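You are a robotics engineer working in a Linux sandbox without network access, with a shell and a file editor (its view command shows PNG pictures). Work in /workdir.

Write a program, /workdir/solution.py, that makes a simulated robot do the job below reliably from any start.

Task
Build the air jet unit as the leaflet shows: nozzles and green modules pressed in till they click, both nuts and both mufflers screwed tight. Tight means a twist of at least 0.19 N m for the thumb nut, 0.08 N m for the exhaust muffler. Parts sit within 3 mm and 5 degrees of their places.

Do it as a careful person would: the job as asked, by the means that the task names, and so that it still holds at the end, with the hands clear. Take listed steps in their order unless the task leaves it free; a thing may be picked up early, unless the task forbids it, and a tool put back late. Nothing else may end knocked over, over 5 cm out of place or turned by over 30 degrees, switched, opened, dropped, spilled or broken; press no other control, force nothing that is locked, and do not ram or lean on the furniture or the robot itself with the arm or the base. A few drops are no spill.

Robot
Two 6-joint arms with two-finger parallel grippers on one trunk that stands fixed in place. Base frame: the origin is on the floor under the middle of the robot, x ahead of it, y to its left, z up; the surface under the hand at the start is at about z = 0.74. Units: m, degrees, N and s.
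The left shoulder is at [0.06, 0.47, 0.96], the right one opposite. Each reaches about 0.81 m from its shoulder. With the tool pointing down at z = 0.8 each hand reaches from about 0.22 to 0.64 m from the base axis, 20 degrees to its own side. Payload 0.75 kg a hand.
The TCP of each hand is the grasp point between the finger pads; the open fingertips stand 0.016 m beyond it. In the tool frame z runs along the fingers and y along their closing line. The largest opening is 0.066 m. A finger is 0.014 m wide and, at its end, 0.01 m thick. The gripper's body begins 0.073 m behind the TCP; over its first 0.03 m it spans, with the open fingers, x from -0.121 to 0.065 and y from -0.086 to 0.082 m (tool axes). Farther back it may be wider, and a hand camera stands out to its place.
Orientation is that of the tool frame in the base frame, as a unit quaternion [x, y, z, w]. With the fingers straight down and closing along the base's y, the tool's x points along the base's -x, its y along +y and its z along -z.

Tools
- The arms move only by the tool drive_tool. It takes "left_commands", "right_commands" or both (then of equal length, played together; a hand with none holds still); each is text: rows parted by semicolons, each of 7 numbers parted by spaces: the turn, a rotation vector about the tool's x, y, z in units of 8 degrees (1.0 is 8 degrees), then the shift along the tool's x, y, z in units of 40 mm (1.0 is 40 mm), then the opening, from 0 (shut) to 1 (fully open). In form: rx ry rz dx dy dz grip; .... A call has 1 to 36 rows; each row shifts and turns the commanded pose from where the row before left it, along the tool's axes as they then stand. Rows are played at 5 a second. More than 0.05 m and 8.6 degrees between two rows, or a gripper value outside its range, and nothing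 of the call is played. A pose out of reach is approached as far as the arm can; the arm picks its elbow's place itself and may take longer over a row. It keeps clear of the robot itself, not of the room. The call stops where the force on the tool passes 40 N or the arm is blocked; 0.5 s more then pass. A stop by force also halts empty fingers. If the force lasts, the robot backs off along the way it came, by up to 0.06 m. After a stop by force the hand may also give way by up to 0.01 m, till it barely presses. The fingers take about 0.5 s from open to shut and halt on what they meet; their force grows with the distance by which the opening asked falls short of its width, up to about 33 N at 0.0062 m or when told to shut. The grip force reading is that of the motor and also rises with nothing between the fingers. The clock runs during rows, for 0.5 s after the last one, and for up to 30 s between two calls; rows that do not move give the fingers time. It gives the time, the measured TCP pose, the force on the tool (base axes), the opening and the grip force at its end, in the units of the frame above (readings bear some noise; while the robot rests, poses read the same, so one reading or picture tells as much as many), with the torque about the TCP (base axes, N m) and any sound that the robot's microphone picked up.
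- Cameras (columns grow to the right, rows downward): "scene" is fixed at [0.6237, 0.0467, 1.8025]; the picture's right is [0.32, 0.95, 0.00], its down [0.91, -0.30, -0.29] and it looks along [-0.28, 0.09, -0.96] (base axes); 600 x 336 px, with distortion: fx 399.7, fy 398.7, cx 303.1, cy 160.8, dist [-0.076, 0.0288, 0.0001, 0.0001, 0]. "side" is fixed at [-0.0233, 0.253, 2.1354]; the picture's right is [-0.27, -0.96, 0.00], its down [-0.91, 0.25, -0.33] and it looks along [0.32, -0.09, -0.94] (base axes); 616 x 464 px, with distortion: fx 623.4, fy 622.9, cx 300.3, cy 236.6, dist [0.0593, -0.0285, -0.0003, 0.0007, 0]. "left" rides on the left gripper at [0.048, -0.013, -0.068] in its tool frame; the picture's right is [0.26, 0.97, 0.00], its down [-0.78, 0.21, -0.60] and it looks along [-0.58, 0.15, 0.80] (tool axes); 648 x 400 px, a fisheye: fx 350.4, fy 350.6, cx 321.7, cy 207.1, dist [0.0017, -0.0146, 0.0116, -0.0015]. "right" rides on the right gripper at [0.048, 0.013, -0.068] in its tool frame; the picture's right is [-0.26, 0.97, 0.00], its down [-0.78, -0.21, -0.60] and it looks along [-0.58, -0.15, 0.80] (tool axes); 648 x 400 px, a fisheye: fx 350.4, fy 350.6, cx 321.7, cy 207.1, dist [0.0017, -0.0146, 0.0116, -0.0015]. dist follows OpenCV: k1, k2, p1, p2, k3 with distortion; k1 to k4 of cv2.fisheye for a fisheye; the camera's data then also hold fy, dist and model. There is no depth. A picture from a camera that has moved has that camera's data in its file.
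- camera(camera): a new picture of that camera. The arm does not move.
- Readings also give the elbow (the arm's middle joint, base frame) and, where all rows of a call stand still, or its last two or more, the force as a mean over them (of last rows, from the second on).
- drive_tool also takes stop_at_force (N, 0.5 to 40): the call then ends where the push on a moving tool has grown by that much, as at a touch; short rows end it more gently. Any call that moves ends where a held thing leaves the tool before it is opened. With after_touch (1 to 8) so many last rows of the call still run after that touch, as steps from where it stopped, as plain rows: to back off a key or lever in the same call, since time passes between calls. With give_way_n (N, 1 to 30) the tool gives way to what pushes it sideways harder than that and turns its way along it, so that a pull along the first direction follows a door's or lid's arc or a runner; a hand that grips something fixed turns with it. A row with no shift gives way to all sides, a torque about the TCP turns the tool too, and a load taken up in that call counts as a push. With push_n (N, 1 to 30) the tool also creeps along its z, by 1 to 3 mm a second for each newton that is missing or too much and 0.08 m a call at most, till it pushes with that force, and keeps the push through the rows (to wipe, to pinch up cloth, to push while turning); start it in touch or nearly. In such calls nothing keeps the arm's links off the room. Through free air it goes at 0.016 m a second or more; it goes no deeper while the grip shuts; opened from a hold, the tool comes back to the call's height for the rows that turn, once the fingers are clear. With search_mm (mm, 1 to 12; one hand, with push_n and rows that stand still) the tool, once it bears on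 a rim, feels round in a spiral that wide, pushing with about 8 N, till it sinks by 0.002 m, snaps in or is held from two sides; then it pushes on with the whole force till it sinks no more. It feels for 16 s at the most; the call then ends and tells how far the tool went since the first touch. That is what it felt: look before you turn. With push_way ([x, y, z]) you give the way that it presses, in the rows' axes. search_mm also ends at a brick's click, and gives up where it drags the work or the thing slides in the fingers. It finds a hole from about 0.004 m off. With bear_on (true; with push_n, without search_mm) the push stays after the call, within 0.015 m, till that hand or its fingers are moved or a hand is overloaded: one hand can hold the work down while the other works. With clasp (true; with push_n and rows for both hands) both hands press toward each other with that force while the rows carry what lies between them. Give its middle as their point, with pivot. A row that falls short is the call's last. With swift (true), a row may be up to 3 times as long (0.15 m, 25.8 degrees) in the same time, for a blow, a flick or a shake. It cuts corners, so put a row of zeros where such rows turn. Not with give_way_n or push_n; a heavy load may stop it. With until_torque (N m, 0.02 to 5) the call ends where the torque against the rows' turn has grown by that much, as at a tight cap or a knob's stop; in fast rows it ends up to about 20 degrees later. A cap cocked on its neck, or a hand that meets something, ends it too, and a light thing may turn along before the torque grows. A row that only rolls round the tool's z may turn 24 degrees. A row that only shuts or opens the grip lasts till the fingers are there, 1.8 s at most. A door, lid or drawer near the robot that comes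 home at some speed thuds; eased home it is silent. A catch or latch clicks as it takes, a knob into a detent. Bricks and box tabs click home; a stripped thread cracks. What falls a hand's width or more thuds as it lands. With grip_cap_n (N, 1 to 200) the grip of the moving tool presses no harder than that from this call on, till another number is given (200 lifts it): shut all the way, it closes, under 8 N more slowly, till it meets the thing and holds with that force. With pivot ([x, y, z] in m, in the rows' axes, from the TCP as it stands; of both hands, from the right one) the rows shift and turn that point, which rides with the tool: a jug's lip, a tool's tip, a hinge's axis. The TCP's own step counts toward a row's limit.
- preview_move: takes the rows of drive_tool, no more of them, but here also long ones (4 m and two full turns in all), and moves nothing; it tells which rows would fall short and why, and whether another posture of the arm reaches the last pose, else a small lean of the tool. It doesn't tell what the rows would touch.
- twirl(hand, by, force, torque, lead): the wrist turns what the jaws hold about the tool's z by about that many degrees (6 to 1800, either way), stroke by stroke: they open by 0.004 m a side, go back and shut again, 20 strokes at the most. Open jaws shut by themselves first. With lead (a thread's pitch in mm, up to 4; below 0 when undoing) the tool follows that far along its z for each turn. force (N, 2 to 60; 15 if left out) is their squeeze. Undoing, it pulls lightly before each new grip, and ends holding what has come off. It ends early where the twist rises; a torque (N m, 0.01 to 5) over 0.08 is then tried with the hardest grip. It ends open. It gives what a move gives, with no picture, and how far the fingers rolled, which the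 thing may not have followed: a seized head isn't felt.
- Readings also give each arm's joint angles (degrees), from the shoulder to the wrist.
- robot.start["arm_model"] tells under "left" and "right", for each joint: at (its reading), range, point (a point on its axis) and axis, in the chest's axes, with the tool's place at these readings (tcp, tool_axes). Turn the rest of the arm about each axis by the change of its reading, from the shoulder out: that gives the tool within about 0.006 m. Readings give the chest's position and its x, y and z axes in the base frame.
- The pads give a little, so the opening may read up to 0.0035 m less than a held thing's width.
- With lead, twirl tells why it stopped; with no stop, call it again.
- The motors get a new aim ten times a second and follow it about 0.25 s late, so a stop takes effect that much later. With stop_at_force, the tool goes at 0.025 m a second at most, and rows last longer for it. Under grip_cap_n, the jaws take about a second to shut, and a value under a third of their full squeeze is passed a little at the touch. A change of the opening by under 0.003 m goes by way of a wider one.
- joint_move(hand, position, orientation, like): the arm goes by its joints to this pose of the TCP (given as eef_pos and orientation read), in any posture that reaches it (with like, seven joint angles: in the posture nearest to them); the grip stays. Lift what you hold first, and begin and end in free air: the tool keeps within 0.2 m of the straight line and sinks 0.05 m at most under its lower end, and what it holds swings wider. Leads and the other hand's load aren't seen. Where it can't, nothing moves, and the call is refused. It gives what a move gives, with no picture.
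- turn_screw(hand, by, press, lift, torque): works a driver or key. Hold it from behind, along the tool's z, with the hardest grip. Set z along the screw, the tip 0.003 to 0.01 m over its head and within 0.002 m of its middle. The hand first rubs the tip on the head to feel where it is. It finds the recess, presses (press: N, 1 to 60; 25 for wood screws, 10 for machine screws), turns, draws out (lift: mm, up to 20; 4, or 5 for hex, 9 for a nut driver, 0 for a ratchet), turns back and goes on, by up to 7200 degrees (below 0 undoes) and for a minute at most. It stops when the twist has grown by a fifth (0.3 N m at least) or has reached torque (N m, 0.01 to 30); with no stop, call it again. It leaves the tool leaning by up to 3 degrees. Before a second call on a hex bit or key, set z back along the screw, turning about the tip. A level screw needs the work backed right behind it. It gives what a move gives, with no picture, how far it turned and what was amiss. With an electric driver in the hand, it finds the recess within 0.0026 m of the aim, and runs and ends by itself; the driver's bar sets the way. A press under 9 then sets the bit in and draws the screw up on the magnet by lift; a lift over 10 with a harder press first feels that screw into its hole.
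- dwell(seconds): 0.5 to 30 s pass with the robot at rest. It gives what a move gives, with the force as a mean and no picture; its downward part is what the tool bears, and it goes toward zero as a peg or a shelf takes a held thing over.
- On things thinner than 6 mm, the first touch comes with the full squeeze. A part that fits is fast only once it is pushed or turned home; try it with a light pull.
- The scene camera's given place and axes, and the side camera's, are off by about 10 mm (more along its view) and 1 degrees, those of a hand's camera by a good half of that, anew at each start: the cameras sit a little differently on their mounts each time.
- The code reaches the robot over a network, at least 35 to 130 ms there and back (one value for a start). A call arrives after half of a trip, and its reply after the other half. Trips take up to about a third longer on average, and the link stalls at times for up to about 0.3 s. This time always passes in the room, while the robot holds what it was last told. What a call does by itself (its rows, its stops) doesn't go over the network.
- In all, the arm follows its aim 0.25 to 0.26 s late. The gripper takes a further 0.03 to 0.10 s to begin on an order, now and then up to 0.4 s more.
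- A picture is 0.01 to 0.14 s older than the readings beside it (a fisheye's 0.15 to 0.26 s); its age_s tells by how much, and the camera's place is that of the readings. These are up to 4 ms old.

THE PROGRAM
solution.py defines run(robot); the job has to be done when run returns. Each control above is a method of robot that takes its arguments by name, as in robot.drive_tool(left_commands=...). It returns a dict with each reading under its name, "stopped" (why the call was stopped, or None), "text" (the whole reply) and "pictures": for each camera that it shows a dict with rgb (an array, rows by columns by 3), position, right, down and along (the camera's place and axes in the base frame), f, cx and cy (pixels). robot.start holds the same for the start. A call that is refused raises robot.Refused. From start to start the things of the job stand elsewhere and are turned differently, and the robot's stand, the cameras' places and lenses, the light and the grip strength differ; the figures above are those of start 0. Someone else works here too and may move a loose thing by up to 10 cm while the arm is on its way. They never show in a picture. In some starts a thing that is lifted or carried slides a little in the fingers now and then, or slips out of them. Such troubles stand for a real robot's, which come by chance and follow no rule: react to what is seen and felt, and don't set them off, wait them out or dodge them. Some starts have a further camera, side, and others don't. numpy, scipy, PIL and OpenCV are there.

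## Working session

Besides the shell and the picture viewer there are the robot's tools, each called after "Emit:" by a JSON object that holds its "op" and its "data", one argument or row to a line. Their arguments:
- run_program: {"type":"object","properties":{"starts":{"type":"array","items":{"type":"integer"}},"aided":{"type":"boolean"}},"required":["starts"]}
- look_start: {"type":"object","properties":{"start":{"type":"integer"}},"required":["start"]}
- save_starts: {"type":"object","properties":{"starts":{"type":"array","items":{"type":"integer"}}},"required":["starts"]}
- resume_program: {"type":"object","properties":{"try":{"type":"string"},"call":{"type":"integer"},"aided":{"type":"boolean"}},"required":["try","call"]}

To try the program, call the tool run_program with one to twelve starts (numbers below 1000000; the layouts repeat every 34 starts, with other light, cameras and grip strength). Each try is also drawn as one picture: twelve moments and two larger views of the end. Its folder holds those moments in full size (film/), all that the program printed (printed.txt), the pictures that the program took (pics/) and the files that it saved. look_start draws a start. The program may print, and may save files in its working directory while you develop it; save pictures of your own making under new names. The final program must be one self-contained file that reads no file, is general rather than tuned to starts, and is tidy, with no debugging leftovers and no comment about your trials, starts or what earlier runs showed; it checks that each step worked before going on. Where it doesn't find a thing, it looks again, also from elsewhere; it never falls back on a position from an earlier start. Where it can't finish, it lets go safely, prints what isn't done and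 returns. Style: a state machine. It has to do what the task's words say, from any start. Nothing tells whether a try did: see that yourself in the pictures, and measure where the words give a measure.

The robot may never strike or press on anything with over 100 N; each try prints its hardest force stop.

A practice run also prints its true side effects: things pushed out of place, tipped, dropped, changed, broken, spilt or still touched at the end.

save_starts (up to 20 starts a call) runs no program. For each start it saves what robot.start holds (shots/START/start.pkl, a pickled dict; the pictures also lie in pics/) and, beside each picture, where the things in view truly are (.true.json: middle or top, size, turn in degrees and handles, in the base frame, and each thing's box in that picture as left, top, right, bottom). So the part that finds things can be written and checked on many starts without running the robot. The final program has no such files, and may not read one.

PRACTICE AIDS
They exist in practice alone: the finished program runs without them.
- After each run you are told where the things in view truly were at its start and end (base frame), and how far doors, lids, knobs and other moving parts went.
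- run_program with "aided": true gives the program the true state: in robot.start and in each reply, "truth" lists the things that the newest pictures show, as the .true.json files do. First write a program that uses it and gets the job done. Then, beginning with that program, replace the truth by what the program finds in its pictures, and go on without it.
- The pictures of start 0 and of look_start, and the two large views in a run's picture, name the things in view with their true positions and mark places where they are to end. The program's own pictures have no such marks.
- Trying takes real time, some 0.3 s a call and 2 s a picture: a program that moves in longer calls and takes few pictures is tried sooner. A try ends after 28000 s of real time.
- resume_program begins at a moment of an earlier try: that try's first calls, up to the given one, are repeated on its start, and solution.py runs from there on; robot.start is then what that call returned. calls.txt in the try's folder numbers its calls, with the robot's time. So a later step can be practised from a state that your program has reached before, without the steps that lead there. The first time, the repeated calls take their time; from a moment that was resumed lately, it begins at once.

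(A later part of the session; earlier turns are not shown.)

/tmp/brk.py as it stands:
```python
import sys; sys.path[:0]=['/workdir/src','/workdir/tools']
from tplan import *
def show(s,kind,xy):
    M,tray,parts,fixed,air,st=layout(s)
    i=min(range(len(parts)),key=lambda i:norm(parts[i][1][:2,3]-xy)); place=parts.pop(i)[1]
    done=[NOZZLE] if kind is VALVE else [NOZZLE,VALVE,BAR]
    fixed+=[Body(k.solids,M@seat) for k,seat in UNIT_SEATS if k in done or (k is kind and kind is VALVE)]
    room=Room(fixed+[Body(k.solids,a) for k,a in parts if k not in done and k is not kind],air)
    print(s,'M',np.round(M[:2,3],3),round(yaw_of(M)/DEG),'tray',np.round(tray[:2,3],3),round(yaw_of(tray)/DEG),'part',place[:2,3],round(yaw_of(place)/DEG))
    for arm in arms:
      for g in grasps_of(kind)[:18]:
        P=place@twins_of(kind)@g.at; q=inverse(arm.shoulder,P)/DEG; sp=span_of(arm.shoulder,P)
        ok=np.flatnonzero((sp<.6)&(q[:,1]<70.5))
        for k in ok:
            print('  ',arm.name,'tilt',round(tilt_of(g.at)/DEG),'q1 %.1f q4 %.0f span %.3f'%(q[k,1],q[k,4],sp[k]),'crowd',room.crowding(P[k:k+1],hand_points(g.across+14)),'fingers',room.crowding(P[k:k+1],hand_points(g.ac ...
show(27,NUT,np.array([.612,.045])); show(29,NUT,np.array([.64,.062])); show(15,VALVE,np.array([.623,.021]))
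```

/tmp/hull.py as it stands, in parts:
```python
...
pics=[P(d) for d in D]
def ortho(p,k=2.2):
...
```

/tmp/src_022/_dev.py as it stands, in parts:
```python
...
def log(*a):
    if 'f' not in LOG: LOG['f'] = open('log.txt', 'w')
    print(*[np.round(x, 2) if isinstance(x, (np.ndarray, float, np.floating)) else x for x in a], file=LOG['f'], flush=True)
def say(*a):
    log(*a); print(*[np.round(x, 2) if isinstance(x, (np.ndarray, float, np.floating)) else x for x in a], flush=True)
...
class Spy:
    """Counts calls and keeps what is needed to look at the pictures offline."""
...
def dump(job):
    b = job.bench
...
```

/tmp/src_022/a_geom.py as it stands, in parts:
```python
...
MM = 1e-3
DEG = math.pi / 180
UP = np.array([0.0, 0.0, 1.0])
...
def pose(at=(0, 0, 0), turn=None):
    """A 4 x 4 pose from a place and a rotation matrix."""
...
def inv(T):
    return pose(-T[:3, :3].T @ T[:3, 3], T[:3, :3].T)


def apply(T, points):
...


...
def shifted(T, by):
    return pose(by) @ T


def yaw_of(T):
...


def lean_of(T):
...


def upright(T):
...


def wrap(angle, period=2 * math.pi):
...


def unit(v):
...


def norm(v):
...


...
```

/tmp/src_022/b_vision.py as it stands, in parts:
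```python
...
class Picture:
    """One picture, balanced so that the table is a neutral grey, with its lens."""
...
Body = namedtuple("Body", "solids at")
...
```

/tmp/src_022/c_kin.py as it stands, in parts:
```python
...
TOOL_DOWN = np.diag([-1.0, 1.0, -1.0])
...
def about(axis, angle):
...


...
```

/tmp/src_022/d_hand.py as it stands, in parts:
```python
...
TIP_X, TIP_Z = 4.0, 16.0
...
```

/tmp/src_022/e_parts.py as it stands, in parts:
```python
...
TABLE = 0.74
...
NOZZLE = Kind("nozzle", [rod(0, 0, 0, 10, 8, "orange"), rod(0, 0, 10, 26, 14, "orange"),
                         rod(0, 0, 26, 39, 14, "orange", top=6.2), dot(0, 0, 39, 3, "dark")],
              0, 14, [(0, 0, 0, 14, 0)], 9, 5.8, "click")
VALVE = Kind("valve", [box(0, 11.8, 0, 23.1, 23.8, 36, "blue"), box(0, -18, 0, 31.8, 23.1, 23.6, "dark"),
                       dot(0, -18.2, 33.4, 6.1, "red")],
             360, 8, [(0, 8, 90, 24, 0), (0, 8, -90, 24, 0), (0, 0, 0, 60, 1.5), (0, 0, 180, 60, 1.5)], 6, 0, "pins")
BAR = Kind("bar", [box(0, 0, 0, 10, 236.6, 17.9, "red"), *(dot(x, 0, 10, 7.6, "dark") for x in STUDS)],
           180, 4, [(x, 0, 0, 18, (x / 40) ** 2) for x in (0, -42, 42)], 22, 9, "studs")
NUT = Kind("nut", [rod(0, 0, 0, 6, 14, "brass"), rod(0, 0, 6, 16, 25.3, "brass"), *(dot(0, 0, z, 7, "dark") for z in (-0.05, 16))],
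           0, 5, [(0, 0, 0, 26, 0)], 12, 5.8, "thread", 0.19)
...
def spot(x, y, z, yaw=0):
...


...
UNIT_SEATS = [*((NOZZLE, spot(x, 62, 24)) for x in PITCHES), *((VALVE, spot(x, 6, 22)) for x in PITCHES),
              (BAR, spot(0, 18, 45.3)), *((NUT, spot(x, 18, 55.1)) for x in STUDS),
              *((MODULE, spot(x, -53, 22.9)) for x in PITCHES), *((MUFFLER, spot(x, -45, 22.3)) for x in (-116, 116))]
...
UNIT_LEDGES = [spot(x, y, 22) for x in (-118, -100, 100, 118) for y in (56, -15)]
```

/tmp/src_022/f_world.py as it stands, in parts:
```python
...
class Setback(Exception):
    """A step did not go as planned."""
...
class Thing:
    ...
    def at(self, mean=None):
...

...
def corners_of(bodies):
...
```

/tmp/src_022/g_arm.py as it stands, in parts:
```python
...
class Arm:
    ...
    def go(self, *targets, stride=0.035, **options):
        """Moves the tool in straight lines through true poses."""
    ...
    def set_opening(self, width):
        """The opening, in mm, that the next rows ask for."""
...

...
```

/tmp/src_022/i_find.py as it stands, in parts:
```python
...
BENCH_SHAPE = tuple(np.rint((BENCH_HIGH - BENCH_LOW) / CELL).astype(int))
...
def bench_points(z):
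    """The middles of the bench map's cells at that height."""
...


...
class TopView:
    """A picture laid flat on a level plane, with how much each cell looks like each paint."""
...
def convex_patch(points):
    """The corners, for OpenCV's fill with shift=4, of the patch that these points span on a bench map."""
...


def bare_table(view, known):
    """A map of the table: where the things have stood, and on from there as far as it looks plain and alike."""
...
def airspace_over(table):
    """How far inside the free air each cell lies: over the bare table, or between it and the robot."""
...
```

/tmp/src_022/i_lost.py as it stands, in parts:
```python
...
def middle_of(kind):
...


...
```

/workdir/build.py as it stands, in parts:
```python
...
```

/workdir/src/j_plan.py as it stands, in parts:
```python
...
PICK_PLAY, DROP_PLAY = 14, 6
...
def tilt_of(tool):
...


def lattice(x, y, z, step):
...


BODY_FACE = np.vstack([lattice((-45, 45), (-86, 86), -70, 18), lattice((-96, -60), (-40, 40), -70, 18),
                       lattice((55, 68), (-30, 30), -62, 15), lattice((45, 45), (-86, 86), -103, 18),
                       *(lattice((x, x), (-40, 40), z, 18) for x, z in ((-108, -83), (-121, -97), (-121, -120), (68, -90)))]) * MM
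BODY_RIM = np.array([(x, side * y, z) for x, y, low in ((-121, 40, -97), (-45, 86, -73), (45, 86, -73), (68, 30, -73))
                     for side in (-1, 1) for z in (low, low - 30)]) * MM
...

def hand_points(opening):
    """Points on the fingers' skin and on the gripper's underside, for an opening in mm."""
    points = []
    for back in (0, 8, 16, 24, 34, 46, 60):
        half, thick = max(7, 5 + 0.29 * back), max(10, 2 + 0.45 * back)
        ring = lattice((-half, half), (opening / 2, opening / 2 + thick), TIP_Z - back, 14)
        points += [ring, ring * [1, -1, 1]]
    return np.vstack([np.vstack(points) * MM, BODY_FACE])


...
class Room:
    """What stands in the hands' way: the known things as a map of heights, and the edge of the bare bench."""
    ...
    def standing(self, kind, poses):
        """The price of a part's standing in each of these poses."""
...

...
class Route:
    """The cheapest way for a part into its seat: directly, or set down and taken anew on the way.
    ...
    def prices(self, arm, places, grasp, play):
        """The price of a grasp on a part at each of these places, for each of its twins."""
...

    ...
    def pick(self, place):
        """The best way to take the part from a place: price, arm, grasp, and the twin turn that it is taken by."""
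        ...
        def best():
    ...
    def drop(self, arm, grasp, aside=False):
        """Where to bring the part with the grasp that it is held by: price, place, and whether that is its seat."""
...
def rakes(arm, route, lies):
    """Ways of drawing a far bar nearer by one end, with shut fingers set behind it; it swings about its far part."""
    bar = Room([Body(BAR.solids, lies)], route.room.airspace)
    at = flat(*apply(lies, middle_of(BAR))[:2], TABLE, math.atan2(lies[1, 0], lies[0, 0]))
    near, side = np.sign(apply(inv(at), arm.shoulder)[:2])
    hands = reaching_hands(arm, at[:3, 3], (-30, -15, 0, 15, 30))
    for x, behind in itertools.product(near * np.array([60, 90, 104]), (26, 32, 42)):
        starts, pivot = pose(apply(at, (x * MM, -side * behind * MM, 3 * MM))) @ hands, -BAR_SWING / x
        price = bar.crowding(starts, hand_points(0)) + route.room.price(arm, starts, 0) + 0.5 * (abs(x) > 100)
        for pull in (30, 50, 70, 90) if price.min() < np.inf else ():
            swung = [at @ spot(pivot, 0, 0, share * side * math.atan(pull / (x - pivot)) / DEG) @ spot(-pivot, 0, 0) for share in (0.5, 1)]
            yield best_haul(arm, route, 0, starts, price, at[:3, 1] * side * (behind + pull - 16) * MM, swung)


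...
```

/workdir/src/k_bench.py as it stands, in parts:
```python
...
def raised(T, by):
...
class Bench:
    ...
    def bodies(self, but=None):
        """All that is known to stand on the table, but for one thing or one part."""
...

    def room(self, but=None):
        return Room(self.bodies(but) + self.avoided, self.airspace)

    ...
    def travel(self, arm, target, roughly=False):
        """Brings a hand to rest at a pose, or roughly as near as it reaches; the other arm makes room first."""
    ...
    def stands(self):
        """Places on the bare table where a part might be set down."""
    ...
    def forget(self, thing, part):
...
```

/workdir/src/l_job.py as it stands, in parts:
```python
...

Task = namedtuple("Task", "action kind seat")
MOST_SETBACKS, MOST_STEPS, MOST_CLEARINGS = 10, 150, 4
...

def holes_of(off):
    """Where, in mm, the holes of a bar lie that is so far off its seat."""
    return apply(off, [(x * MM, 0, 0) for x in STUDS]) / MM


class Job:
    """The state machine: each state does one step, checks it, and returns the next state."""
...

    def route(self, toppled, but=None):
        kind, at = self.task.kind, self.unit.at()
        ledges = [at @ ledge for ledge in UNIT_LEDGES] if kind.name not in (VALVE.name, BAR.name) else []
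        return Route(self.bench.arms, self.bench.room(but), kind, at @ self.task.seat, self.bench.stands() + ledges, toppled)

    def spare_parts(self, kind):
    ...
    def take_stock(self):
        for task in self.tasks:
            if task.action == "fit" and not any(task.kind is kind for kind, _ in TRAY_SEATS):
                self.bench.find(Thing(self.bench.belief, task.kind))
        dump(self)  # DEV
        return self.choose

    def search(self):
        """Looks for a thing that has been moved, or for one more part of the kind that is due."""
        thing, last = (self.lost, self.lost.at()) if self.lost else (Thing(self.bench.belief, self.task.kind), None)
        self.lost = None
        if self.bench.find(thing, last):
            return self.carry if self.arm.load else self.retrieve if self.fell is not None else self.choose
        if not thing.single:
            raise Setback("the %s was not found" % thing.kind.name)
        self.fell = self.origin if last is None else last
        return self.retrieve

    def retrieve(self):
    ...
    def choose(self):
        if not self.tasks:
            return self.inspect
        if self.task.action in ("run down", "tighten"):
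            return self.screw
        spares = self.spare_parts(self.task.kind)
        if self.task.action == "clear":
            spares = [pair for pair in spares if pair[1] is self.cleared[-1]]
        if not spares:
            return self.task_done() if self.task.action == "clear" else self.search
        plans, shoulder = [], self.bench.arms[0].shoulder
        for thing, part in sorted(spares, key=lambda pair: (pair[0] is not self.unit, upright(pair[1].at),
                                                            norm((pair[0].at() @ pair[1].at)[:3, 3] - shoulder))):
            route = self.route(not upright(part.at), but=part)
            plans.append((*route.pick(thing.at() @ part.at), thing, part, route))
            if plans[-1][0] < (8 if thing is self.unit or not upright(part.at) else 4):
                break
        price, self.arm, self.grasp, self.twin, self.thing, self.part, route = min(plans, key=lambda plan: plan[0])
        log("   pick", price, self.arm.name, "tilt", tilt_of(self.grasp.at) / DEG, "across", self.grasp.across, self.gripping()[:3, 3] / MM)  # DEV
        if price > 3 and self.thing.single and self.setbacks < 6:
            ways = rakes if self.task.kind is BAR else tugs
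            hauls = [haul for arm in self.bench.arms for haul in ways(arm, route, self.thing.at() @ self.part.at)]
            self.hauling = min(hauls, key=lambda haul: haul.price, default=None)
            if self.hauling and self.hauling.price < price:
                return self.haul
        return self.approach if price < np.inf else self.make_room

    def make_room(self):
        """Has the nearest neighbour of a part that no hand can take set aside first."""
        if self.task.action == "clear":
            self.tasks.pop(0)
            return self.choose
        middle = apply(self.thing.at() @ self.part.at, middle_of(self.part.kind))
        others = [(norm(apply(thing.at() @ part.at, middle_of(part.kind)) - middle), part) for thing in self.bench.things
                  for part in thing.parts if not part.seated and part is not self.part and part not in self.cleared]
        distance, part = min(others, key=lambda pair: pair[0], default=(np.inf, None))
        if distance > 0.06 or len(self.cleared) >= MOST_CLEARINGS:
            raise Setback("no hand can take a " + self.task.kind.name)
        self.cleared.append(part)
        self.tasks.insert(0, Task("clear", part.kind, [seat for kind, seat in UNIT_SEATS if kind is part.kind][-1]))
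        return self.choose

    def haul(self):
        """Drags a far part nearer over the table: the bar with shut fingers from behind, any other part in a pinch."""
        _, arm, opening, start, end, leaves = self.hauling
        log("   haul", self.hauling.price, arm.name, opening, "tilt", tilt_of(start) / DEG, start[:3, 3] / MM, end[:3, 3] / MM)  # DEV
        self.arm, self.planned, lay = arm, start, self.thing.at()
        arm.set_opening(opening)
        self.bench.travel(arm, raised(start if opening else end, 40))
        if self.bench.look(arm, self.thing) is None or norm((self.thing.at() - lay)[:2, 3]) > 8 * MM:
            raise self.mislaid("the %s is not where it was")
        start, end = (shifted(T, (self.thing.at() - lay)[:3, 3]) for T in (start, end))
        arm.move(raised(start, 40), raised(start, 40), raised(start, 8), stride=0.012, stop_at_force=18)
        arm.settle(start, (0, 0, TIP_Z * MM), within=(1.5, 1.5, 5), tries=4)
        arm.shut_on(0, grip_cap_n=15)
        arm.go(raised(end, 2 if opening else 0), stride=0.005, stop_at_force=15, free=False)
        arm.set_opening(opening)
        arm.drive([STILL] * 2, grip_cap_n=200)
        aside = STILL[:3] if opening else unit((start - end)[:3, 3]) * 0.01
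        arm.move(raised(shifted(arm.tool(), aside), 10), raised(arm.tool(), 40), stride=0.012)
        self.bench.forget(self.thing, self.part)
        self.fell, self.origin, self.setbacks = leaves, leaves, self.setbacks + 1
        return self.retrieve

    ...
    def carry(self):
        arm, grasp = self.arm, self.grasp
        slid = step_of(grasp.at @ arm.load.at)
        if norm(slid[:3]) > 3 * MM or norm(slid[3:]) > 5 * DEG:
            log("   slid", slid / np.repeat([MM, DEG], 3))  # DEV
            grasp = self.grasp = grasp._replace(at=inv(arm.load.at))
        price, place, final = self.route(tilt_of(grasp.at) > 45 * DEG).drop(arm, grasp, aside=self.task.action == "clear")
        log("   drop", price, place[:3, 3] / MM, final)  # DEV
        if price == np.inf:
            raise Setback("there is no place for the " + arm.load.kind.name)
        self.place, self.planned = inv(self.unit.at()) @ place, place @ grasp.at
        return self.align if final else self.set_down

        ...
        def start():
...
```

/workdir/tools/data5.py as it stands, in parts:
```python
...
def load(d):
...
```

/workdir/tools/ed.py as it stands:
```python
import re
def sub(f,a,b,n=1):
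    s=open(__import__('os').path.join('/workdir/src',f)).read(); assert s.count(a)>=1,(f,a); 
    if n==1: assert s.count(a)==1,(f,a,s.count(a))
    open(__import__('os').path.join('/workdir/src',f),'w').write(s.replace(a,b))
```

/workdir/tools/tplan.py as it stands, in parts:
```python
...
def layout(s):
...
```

View /tmp/a.png

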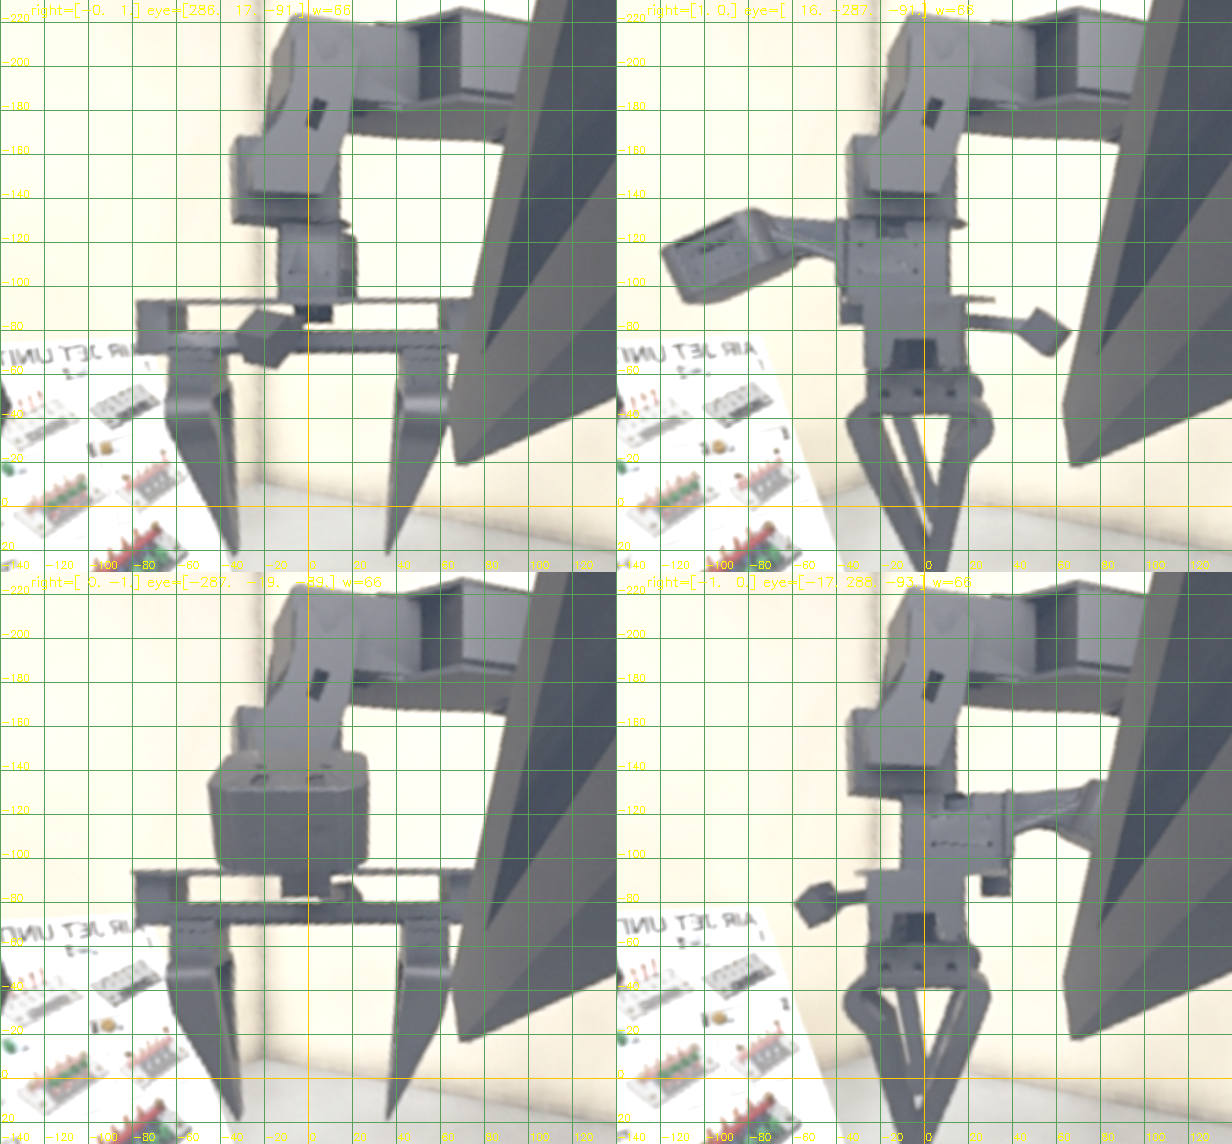

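```bash
cd /workdir
python3 - <<'E'
import sys; sys.path[:0]=['/tmp']
from hull import *
cv2.imwrite('/tmp/a.png',np.hstack([ortho(pics[i]) for i in (1,2)]))
E
cat > /tmp/e2.py <<'E'
import sys; sys.path.insert(0,'/workdir/tools')
from ed import sub
P='/workdir/src/j_plan.py'
s=open(P).read()
a=s.index('BODY_FACE = '); b=s.index('BODY_RIM = ')
s=s[:a]+'''# The left gripper's underside, in its tool frame: the rail, the bracket behind it, the camera before it, and the wrist.
BODY_FACE = np.vstack([lattice((-21, 21), (-86, 86), -70, 14), lattice((31, 31), (-86, 86), -91, 14),
                       lattice((-96, -40), (-32, 32), -78, 16), lattice((35, 35), (-35, 35), -130, 14),
                       *(lattice((x, x), (-32, 32), z, 16) for x, z in ((-108, -85), (-121, -97), (-121, -120))),
                       *(lattice((x, x), (-31, -3), z, 10) for x, z in ((33, -77), (44, -73), (55, -66), (67, -76)))]) * MM
'''+s[b:]
s=s.replace('def hand_points(opening):','def hand_points(arm, opening):')
s=s.replace('max(7, 5 + 0.29 * back), max(10, 2 + 0.45 * back)','max(7, 5 + 0.34 * back), max(10, 2 + 0.48 * back)')
s=s.replace('np.vstack([np.vstack(points) * MM, BODY_FACE])','np.vstack([np.vstack(points) * MM, BODY_FACE * [1, arm.side, 1]])')
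s=s.replace('hand_points(opening)','hand_points(arm, opening)').replace('hand_points(0)','hand_points(arm, 0)')
open(P,'w').write(s)
E
python3 /tmp/e2.py; grep -n hand_points src/*.py; sed -i 's/hand_points(g.across+14)/hand_points(arm,g.across+14)/g' /tmp/brk.py; python3 /tmp/brk.py;  python3 tools/tplan.py valve nut 15 27 29
```

```text
src/j_plan.py:70:def hand_points(arm, opening):
src/j_plan.py:134:                       + self.crowding(poses[near], hand_points(arm, opening))
src/j_plan.py:239:        price = bar.crowding(starts, hand_points(arm, 0)) + route.room.price(arm, starts, 0) + 0.5 * (abs(x) > 100)
src/j_plan.py:256:            price = part.crowding(starts, hand_points(arm, opening)) + route.room.price(arm, starts, opening)
27 M [0.515 0.175] -177 tray [ 0.49  -0.024] -2 part [0.612 0.045] 87
   left tilt 30 q1 69.8 q4 46 span 0.594 crowd [0.1] fingers [0.1] over -0.064 [inf]
   left tilt 36 q1 69.2 q4 44 span 0.590 crowd [inf] fingers [0.] over -0.044 [inf]
   left tilt 36 q1 65.2 q4 34 span 0.578 crowd [inf] fingers [0.] over -0.058 [inf]
   left tilt 36 q1 64.6 q4 32 span 0.576 crowd [9.4] fingers [9.4] over -0.078 [9.40028791]
   left tilt 36 q1 67.1 q4 39 span 0.584 crowd [inf] fingers [inf] over -0.084 [inf]
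   left tilt 42 q1 66.0 q4 35 span 0.576 crowd [inf] fingers [0.] over -0.048 [inf]
   left tilt 42 q1 62.4 q4 23 span 0.563 crowd [inf] fingers [0.1] over -0.064 [inf]
   left tilt 42 q1 61.8 q4 21 span 0.560 crowd [inf] fingers [1.4] over -0.086 [inf]
   left tilt 42 q1 64.2 q4 30 span 0.570 crowd [inf] fingers [inf] over -0.100 [inf]
   left tilt 48 q1 64.5 q4 30 span 0.565 crowd [inf] fingers [0.] over -0.050 [inf]
   left tilt 48 q1 61.0 q4 15 span 0.549 crowd [inf] fingers [0.1] over -0.070 [inf]
   left tilt 48 q1 60.4 q4 10 span 0.547 crowd [inf] fingers [inf] over -0.092 [inf]
   left tilt 48 q1 62.7 q4 23 span 0.558 crowd [inf] fingers [inf] over -0.116 [inf]
   left tilt 48 q1 68.6 q4 40 span 0.580 crowd [9.4] fingers [1.4] over -0.126 [12.96625048]
29 M [0.463 0.146] -82 tray [ 0.499 -0.136] -32 part [0.64  0.062] -95
   left tilt 36 q1 68.6 q4 36 span 0.588 crowd [inf] fingers [0.] over -0.049 [inf]
   left tilt 42 q1 66.5 q4 29 span 0.578 crowd [0.] fingers [0.] over -0.036 [0.14659416]
   left tilt 42 q1 64.8 q4 24 span 0.572 crowd [inf] fingers [0.] over -0.058 [inf]
   left tilt 42 q1 66.6 q4 30 span 0.578 crowd [inf] fingers [0.] over -0.072 [inf]
   left tilt 48 q1 70.0 q4 37 span 0.584 crowd [inf] fingers [0.] over -0.021 [inf]
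   left tilt 48 q1 64.5 q4 21 span 0.565 crowd [inf] fingers [0.] over -0.044 [inf]
   left tilt 48 q1 63.0 q4 12 span 0.559 crowd [inf] fingers [0.] over -0.068 [inf]
   left tilt 48 q1 64.6 q4 21 span 0.565 crowd [inf] fingers [0.] over -0.088 [inf]
   left tilt 48 q1 70.1 q4 37 span 0.584 crowd [inf] fingers [0.] over -0.098 [inf]
15 M [0.462 0.152] -80 tray [ 0.438 -0.13 ] 22 part [0.623 0.021] 57
   left tilt 36 q1 69.7 q4 39 span 0.592 crowd [0.1] fingers [0.] over -0.074 [inf]
   left tilt 42 q1 65.6 q4 26 span 0.576 crowd [0.1] fingers [0.] over -0.082 [0.18185918]
   left tilt 48 q1 63.5 q4 15 span 0.562 crowd [0.1] fingers [0.] over -0.088 [0.3882909]
15 va1.0L6 va1.5L0 va6.1L30*_L6 va3.6L42_L0 nu0.2L6 nu1.5R18_L6 14s
27 va0.9L6 va4.7L30_L6 va2.6L0_L6 va(6.7 rake 4.7 l42 90)L0 nu1.3L18 nu11.2L36_L0 16s
29 va0.4L0 va2.7L6_L6 va1.7L6 va(5.9 rake 5.2 l42 60)L0 nu0.1L0 nu2.6L42_L6 11s
```

View /tmp/a.png

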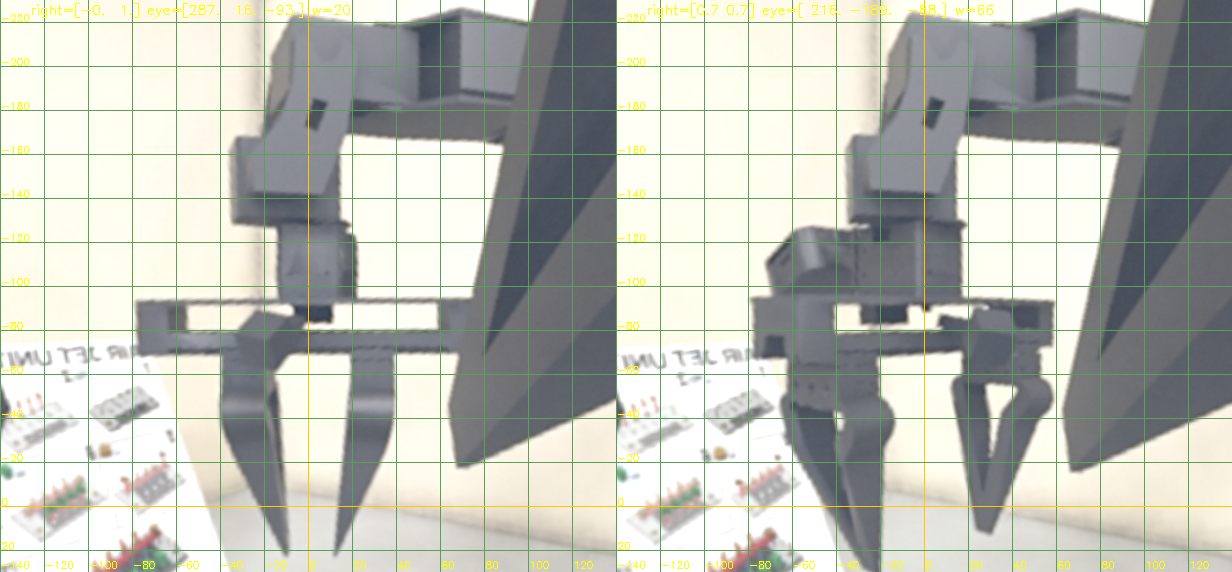

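```bash
cd /workdir; sed -i 's/lattice((31, 31), (-86, 86), -91, 14)/lattice((33, 33), (-30, 30), -91, 14)/' src/j_plan.py
cat > tools/cover.py <<'E'
import sys; sys.path[:0]=['/workdir/src','/workdir/tools']
from tplan import *
def r(p): return min(norm(p[:2]-a.shoulder[:2]) for a in arms)
def bench(s):
    M,tray,parts,fixed,air,st=layout(s)
    p=Picture(pickle.load(open(f'/workdir/shots/{s}/start.pkl','rb'))['pictures']['scene'])
    pts=corners_of(fixed+[Body(k.solids,a) for k,a in parts])
    real=bare_table(TopView(p,p.given,TABLE),pts)
    P=bench_points(TABLE); tab=real|((P[...,0]>pts[:,0].min())&(P[...,0]<.70)&(P[...,1]>-.3)&(P[...,1]<.55)).astype(np.uint8)
    return M,tray,parts,fixed,tab,pts,st
if __name__=='__main__':
  kind={'nut':NUT,'valve':VALVE,'bar':BAR}[sys.argv[1]]; N=int(sys.argv[2]); res=[]
  for s in map(int,sys.argv[3:]):
    M,tray,parts,fixed,tab,pts,st=bench(s); rng=np.random.default_rng(s)
    done={'nut':[NOZZLE,VALVE,BAR],'valve':[NOZZLE],'bar':[NOZZLE,VALVE]}[kind.name]
    seats=[M@a for k,a in UNIT_SEATS if k is kind]
    for i,(k,a) in enumerate(parts):
        if k is not kind: continue
        now=fixed+[Body(k.solids,M@seat) for k,seat in UNIT_SEATS if k in done]+[Body(k.solids,b) for j,(k,b) in enumerate(parts) if j!=i and k not in done]
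        free=Room(now,np.ones(BENCH_SHAPE)); n=0; R=None
        for _ in range(200):
            t,d=rng.uniform(0,6.283),rng.uniform(.06,.1); at=shifted(a,[d*math.cos(t),d*math.sin(t),0])
            if free.standing(kind,at[None])[0]>.15 or at[0,3]<pts[:,0].min()+.015 or at[0,3]>.76: continue
            n+=1
            if n>N: break
            t2=tab.copy(); cv2.fillConvexPoly(t2,convex_patch(np.vstack([pts,corners_of([Body(kind.solids,at)])])),1,shift=4)
            room=Room(now,airspace_over(t2))
            if R is None: R=Route(arms,room,kind,seats[1%len(seats)],st+([M@l for l in UNIT_LEDGES] if kind is NUT else []))
            R.room=room; pr=R.pick(at)[0]; h=np.inf
            if pr>3: h=min((x.price for arm in arms for x in (rakes if kind is BAR else tugs)(arm,R,at)),default=np.inf)
            res.append(min(pr,h))
            if min(pr,h)>9: print(s,kind.name,'(%.0f,%.0f) r%.0f'%(*at[:2,3]/MM,r(at[:3,3])/MM),'direct %.1f haul %.1f'%(pr,h),flush=True)
  res=np.array(res); print(len(res),'>9 %.3f >20 %.3f inf %.3f'%((res>9).mean(),(res>20).mean(),np.isinf(res).mean()))
E
time (python3 tools/cover.py nut 6 $(seq 0 2 33) > /tmp/c0.txt & python3 tools/cover.py nut 6 $(seq 1 2 33) > /tmp/c1.txt; wait); cat /tmp/c0.txt /tmp/c1.txt
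```

```text
18 nut (654,-40) r734 direct inf haul 9.2
24 nut (677,19) r764 direct inf haul inf
26 nut (689,-71) r745 direct inf haul inf
26 nut (641,2) r746 direct inf haul inf
28 nut (680,7) r773 direct inf haul inf
28 nut (693,15) r779 direct inf haul inf
30 nut (656,1) r758 direct inf haul inf
32 nut (657,-6) r756 direct inf haul inf
32 nut (698,-94) r741 direct inf haul 12.5
204 >9 0.044 >20 0.034 inf 0.034
9 nut (677,-60) r741 direct inf haul 12.2
9 nut (685,-58) r749 direct inf haul inf
11 nut (605,37) r696 direct 9.5 haul 15.0
27 nut (695,7) r786 direct inf haul inf
27 nut (680,49) r749 direct inf haul inf
27 nut (674,-29) r756 direct inf haul inf
29 nut (716,87) r760 direct inf haul inf
29 nut (709,72) r761 direct inf haul inf
29 nut (660,-20) r750 direct inf haul inf
29 nut (734,52) r793 direct inf haul inf
204 >9 0.049 >20 0.039 inf 0.039
real	1m2.837s
user	2m0.950s
sys	0m2.327s
```

```bash
cd /workdir; time (python3 tools/cover.py valve 3 $(seq 0 33) > /tmp/c0.txt & python3 tools/cover.py bar 8 $(seq 0 33) > /tmp/c1.txt; wait); cat /tmp/c0.txt /tmp/c1.txt
```

```text
3 valve (491,582) r445 direct 11.0 haul 21.3
3 valve (441,586) r398 direct 11.1 haul 16.1
11 valve (723,122) r749 direct inf haul 14.6
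11 valve (740,113) r768 direct inf haul inf
13 valve (281,562) r239 direct 10.4 haul 38.5
13 valve (327,540) r276 direct 10.3 haul 34.0
15 valve (724,150) r737 direct inf haul inf
15 valve (713,36) r784 direct inf haul inf
24 valve (287,656) r294 direct 10.9 haul 18.7
24 valve (281,647) r283 direct 11.7 haul 18.6
29 valve (750,260) r722 direct inf haul 10.0
30 valve (316,613) r293 direct 9.9 haul 18.0
31 valve (469,688) r464 direct 9.5 haul 14.4
407 >9 0.032 >20 0.007 inf 0.007
11 bar (717,418) r659 direct inf haul 9.1
11 bar (720,438) r661 direct inf haul 9.6
11 bar (721,388) r666 direct inf haul 9.7
11 bar (742,333) r696 direct inf haul 12.0
11 bar (721,430) r662 direct inf haul 10.2
12 bar (692,-9) r782 direct inf haul inf
12 bar (699,49) r765 direct inf haul inf
12 bar (672,92) r720 direct inf haul inf
16 bar (496,610) r458 direct 10.1 haul 29.6
16 bar (510,602) r469 direct 9.3 haul 24.8
18 bar (715,118) r743 direct inf haul inf
18 bar (714,81) r761 direct inf haul inf
18 bar (692,115) r725 direct inf haul inf
18 bar (694,195) r691 direct inf haul 11.5
21 bar (653,99) r699 direct inf haul inf
26 bar (705,410) r647 direct inf haul 10.2
26 bar (703,355) r653 direct inf haul 9.5
32 bar (713,82) r760 direct inf haul inf
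32 bar (666,31) r748 direct inf haul inf
32 bar (695,117) r726 direct inf haul 13.6
33 bar (661,48) r735 direct inf haul inf
272 >9 0.077 >20 0.037 inf 0.037
real	8m20.783s
user	12m48.121s
sys	0m21.586s
```

```bash
cd /workdir; cat > /tmp/e3.py <<'E'
import sys; sys.path.insert(0,'/workdir/tools')
from ed import sub
J='/workdir/src/l_job.py'
sub(J,'Task = namedtuple("Task", "action kind seat")','Task = namedtuple("Task", "action kind seat part", defaults=[None])')
sub(J,'''def holes_of(off):''','''def clearing(part):
    """The task of setting a part aside, at a place from which it is easily fitted."""
    return Task("clear", part.kind, [seat for kind, seat in UNIT_SEATS if kind is part.kind][-1], part)


def holes_of(off):''')
sub(J,'''    def route(self, toppled, but=None):
        kind, at = self.task.kind, self.unit.at()
        ledges = [at @ ledge for ledge in UNIT_LEDGES] if kind.name not in (VALVE.name, BAR.name) else []
        return Route(self.bench.arms, self.bench.room(but), kind, at @ self.task.seat, self.bench.stands() + ledges, toppled)
''','''    def route(self, task, toppled=False, but=None, later=False):
        """The ways into a task's seat: as things stand, or later, when the kinds before it are fitted."""
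        kind, at = task.kind, self.unit.at()
        before = itertools.takewhile(lambda pair: later and pair[0] is not kind, UNIT_SEATS)
        room = self.bench.room(but, [Body(other.solids, at @ seat) for other, seat in before])
        ledges = [at @ ledge for ledge in UNIT_LEDGES] if kind.name not in (VALVE.name, BAR.name) else []
        return Route(self.bench.arms, room, kind, at @ task.seat, self.bench.stands() + ledges, toppled)
''')
sub(J,'''        dump(self)  # DEV
        return self.choose
''','''        dump(self)  # DEV
        return self.look_ahead

    def look_ahead(self):
        """Has those parts fetched first that would be hard to get at once the unit has grown."""
        for thing in self.bench.things:
            if thing.single:
                task = clearing(thing.parts[0])
                later, now = (self.route(task, but=task.part, later=later).pick(thing.at())[0] for later in (True, False))
                log("   ahead", thing.kind.name, thing.at()[:2, 3] / MM, later, now)  # DEV
                if later > now + 3:
                    self.tasks.insert(0, task)
        return self.choose
''')
sub(J,'pair[1] is self.cleared[-1]]','pair[1] is self.task.part]')
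sub(J,'self.route(not upright(part.at), but=part)','self.route(self.task, not upright(part.at), but=part)')
sub(J,'''        price, place, final = self.route(tilt_of(grasp.at) > 45 * DEG).drop(arm, grasp, aside=self.task.action == "clear")
''','''        aside = self.task.action == "clear"
        price, place, final = self.route(self.task, tilt_of(grasp.at) > 49 * DEG, later=aside).drop(arm, grasp, aside)
''')
s=open(J).read()
a=s.index('        middle = apply(self.thing.at() @ self.part.at, middle_of(self.part.kind))\n        others'); b=s.index('    def haul(self):')
s=s[:a]+'''        frame, solid = inv(self.thing.at() @ self.part.at), max(self.part.kind.solids, key=lambda solid: solid.radius)
        others = [(solid.distance(apply(frame @ thing.at() @ part.at, middle_of(part.kind))[None])[0], part)
                  for thing in self.bench.things for part in thing.parts
                  if not part.seated and part is not self.part and part not in self.cleared]
        distance, part = min(others, key=lambda pair: pair[0], default=(np.inf, None))
        if distance > (0.11 if self.thing.single else 0.055) or len(self.cleared) >= MOST_CLEARINGS:
            self.setbacks += 2
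            raise Setback("no hand can take a " + self.task.kind.name)
        self.cleared.append(part)
        self.tasks.insert(0, clearing(part))
        return self.choose

'''+s[b:]
open(J,'w').write(s)
K='/workdir/src/k_bench.py'
sub(K,'''    def room(self, but=None):
        return Room(self.bodies(but) + self.avoided, self.airspace)''','''    def room(self, but=None, more=()):
        return Room([*self.bodies(but), *self.avoided, *more], self.airspace)''')
E
python3 /tmp/e3.py; cat /tmp/x4.py | head -70
```

```text
class Trial(Job):
    def take_stock(self):
        Job.take_stock(self)
        fits = lambda kind: [t for t in leaflet() if t.kind is kind and t.action == "fit"]
        self.tasks = fits(NOZZLE)[:2] + fits(NUT)[:1] + fits(MODULE)[1:3] + fits(MUFFLER)[:1]
        self.rng = np.random.default_rng(int(abs(self.unit.at()[0, 3]) * 1e6)); self.due = True; self.k = int(self.rng.integers(2)); self.n0 = 0; self.trace = []
        return self.choose
    def carry(self):
        if not self.due or self.task.action == "clear": return Job.carry(self)
        self.due, arm = False, self.arm; self.k += 1; self.n0 = self.robot.n; self.trace = []
        if self.k % 2:
            to = self.unit.at() @ self.task.seat
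            a = arm.tool(); share = self.rng.uniform(0.1, 0.6)
            T = within_reach(arm.shoulder, shifted(a, (to - a)[:3, 3] * share * [1, 1, 0] + UP * (TRANSIT - a[2, 3])))
            self.bench.travel(arm, T)
        load = arm.load; arm.open_to(self.grasp.across + 12); arm.drive([STILL] * 3); arm.load = load
        arm.set_opening(0); arm.drive([STILL] * 4)
        return self.carry
    def retrieve(self):
        n = Job.retrieve(self)
        thing, part = [(t, p) for t, p in self.spare_parts(self.task.kind)][-1]
        self.trace.append("found%.0f@%s" % (lean_of(part.at) / DEG, thing.kind.name[:4])); return n
    def set_down(self):
        n = Job.set_down(self); self.trace.append("put%.0f" % (lean_of(self.part.at) / DEG)); return n
    def task_done(self):
        if self.task.action != "clear":
            say("TRIAL", self.task.kind.name, "far" if self.k % 2 else "lift", self.robot.n - self.n0, *self.trace); self.due = True
        else: self.trace.append("cleared")
        return Job.task_done(self)
    def give_up(self):
        say("FAILED", self.task.kind.name, self.why, *self.trace)
        if self.arm.load: return Job.give_up(self)
        self.setbacks = self.steps = 0; self.fell = self.lost = None; self.due = True
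        self.tasks.pop(0); return self.choose
    def inspect(self):
        self.bench.look_down(); cv2.imwrite("end.png", (self.bench.overview.rgb[..., ::-1] * 255).clip(0, 255).astype(np.uint8)); return None
def run(robot):
    robot = Spy(robot); robot.Refused = robot.r.Refused
    Trial(robot).run()
```

```bash
cd /workdir; cat > /tmp/x6.py <<'E'

class Trial(Job):
    """Pushes parts out to the edge of reach, then has the job fetch them back."""
    def look_ahead(self):
        self.todo = [(NUT, .722), (VALVE, .715), (NUT, .735), (VALVE, .73), (NUT, .741)]; self.phase = None; self.goal = None
        return self.next_trial
    def corridor(self, kind, part, r1):
        room = self.bench.room(but=part); best = (np.inf, None)
        for arm in self.bench.arms:
            for az in range(-50, 51, 3):
                d = about(2, az * DEG)[:, 0]; base = arm.shoulder * [1, 1, 0] + UP * TABLE
                P = np.array([pose(base + d * r) for r in np.linspace(.56, r1, 8)])
                if P[-1][0, 3] > .715: continue
                H = np.array([self.pusher(arm, az, r, kind) for r in np.linspace(.53, r1 - .03, 6)])
                price = Room(self.bench.bodies(part), np.ones(BENCH_SHAPE)).standing(VALVE, P).sum() + np.minimum(room.price(arm, H, 12), 20).sum()
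                other = min(norm((P[-1][:3, 3] - a.shoulder)[:2]) for a in self.bench.arms)
                price += 100 * (r1 - other)
                if price < best[0]: best = (price, (arm, az, P[0]))
        return best
    def pusher(self, arm, az, r, kind):
        tilt = np.interp(r, (.53, .70), (18, 52))
        return pose(arm.shoulder * [1, 1, 0] + UP * (TABLE + .004) + about(2, az * DEG)[:, 0] * r, about(2, az * DEG) @ TOOL_DOWN @ about(1, -tilt * DEG)) @ spot(-7, 0, -TIP_Z)
    def next_trial(self):
        if not self.todo: return self.finish
        kind, r1 = self.todo.pop(0)
        spares = [p for p in self.spare_parts(kind) if upright(p[1].at)]
        if not spares: return self.next_trial
        thing, part = min(spares, key=lambda p: norm((p[0].at()[:3, 3] - self.bench.arms[0].shoulder)))
        price, self.goal = self.corridor(kind, part, r1); self.r1 = r1
        log("corridor", price, self.goal[0].name, self.goal[1])
        if price > 60: say("no corridor", price); return self.next_trial
        self.tasks = [clearing(part)] * 2; self.phase = "bring"; self.setbacks = self.steps = 0
        return self.choose
    def carry(self):
        if self.phase != "bring": return Job.carry(self)
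        route = self.route(self.task); stands = np.array([self.goal[2] @ spot(0, 0, 0, y) for y in range(0, 360, 15)])
        price = route.prices(self.arm, stands, self.grasp, DROP_PLAY)
        if price.min() > 12: self.again = True; return Job.carry(self)
        self.again = False
        k, t = np.unravel_index((price + np.random.default_rng(self.robot.n).uniform(0, 1, price.shape)).argmin(), price.shape); place = stands[k] @ route.twins[t]
        self.place, self.planned = inv(self.unit.at()) @ place, place @ self.grasp.at
        return self.set_down
    def set_down(self):
        Job.set_down(self)
        if self.phase == "bring":
            if not self.again: return self.push
            say("cannot bring"); return self.next_trial
        say("TRIAL", self.task.kind.name, "r %.0f" % self.r, "calls", self.robot.n - self.n0, *self.trace); return self.next_trial
    def push(self):
        arm, az, _ = self.goal; kind = self.task.kind; self.arm = arm
        arm.set_opening(12); back = .018 if kind is NUT else .028
        self.bench.travel(arm, raised(self.pusher(arm, az, .515, kind), 40)); arm.go(self.pusher(arm, az, .515, kind), stride=.012, stop_at_force=18)
        arm.go(*[self.pusher(arm, az, r, kind) for r in np.linspace(.53, self.r1 - back, 12)], stride=.005, free=False)
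        arm.go(raised(self.pusher(arm, az, self.r1 - back - .015, kind), 10), raised(self.pusher(arm, az, self.r1 - back - .015, kind), 50))
        self.bench.forget(self.thing, self.part)
        self.fell = self.origin = pose(arm.shoulder * [1, 1, 0] + UP * TABLE + about(2, az * DEG)[:, 0] * self.r1)
        self.phase, self.trace, self.n0, self.r = "fetch", [], self.robot.n, None
        return self.retrieve
    def retrieve(self):
        n = Job.retrieve(self); thing, part = self.spare_parts(self.task.kind)[-1]
        r = min(norm((thing.at()[:3, 3] - a.shoulder)[:2]) for a in self.bench.arms) / MM
        if self.phase == "fetch":
            self.r = self.r or r; self.trace.append("found r%.0f lean%.0f yaw%.0f" % (r, lean_of(part.at) / DEG, wrap(yaw_of(thing.at()) - self.goal[1] * DEG, math.pi) / DEG))
        self.tasks = [clearing(part)] * 2
        return n
    def haul(self):
        if self.phase == "fetch": self.trace.append("haul%.0f(%.1f)" % (tilt_of(self.hauling.start) / DEG, self.hauling.price))
        return Job.haul(self)
    def task_done(self):
        say("lost track", self.task.kind.name); return self.next_trial
    def give_up(self):
        say("FAILED", self.task.kind.name, self.why, *self.trace)
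        if self.arm.load: return Job.give_up(self)
        self.setbacks = self.steps = 0; self.fell = self.lost = None
        return self.next_trial
def run(robot):
    robot = Spy(robot); robot.Refused = robot.r.Refused
    Trial(robot).run()
E
python3 build.py /tmp/x6.py
```

```text
2445 lines
```

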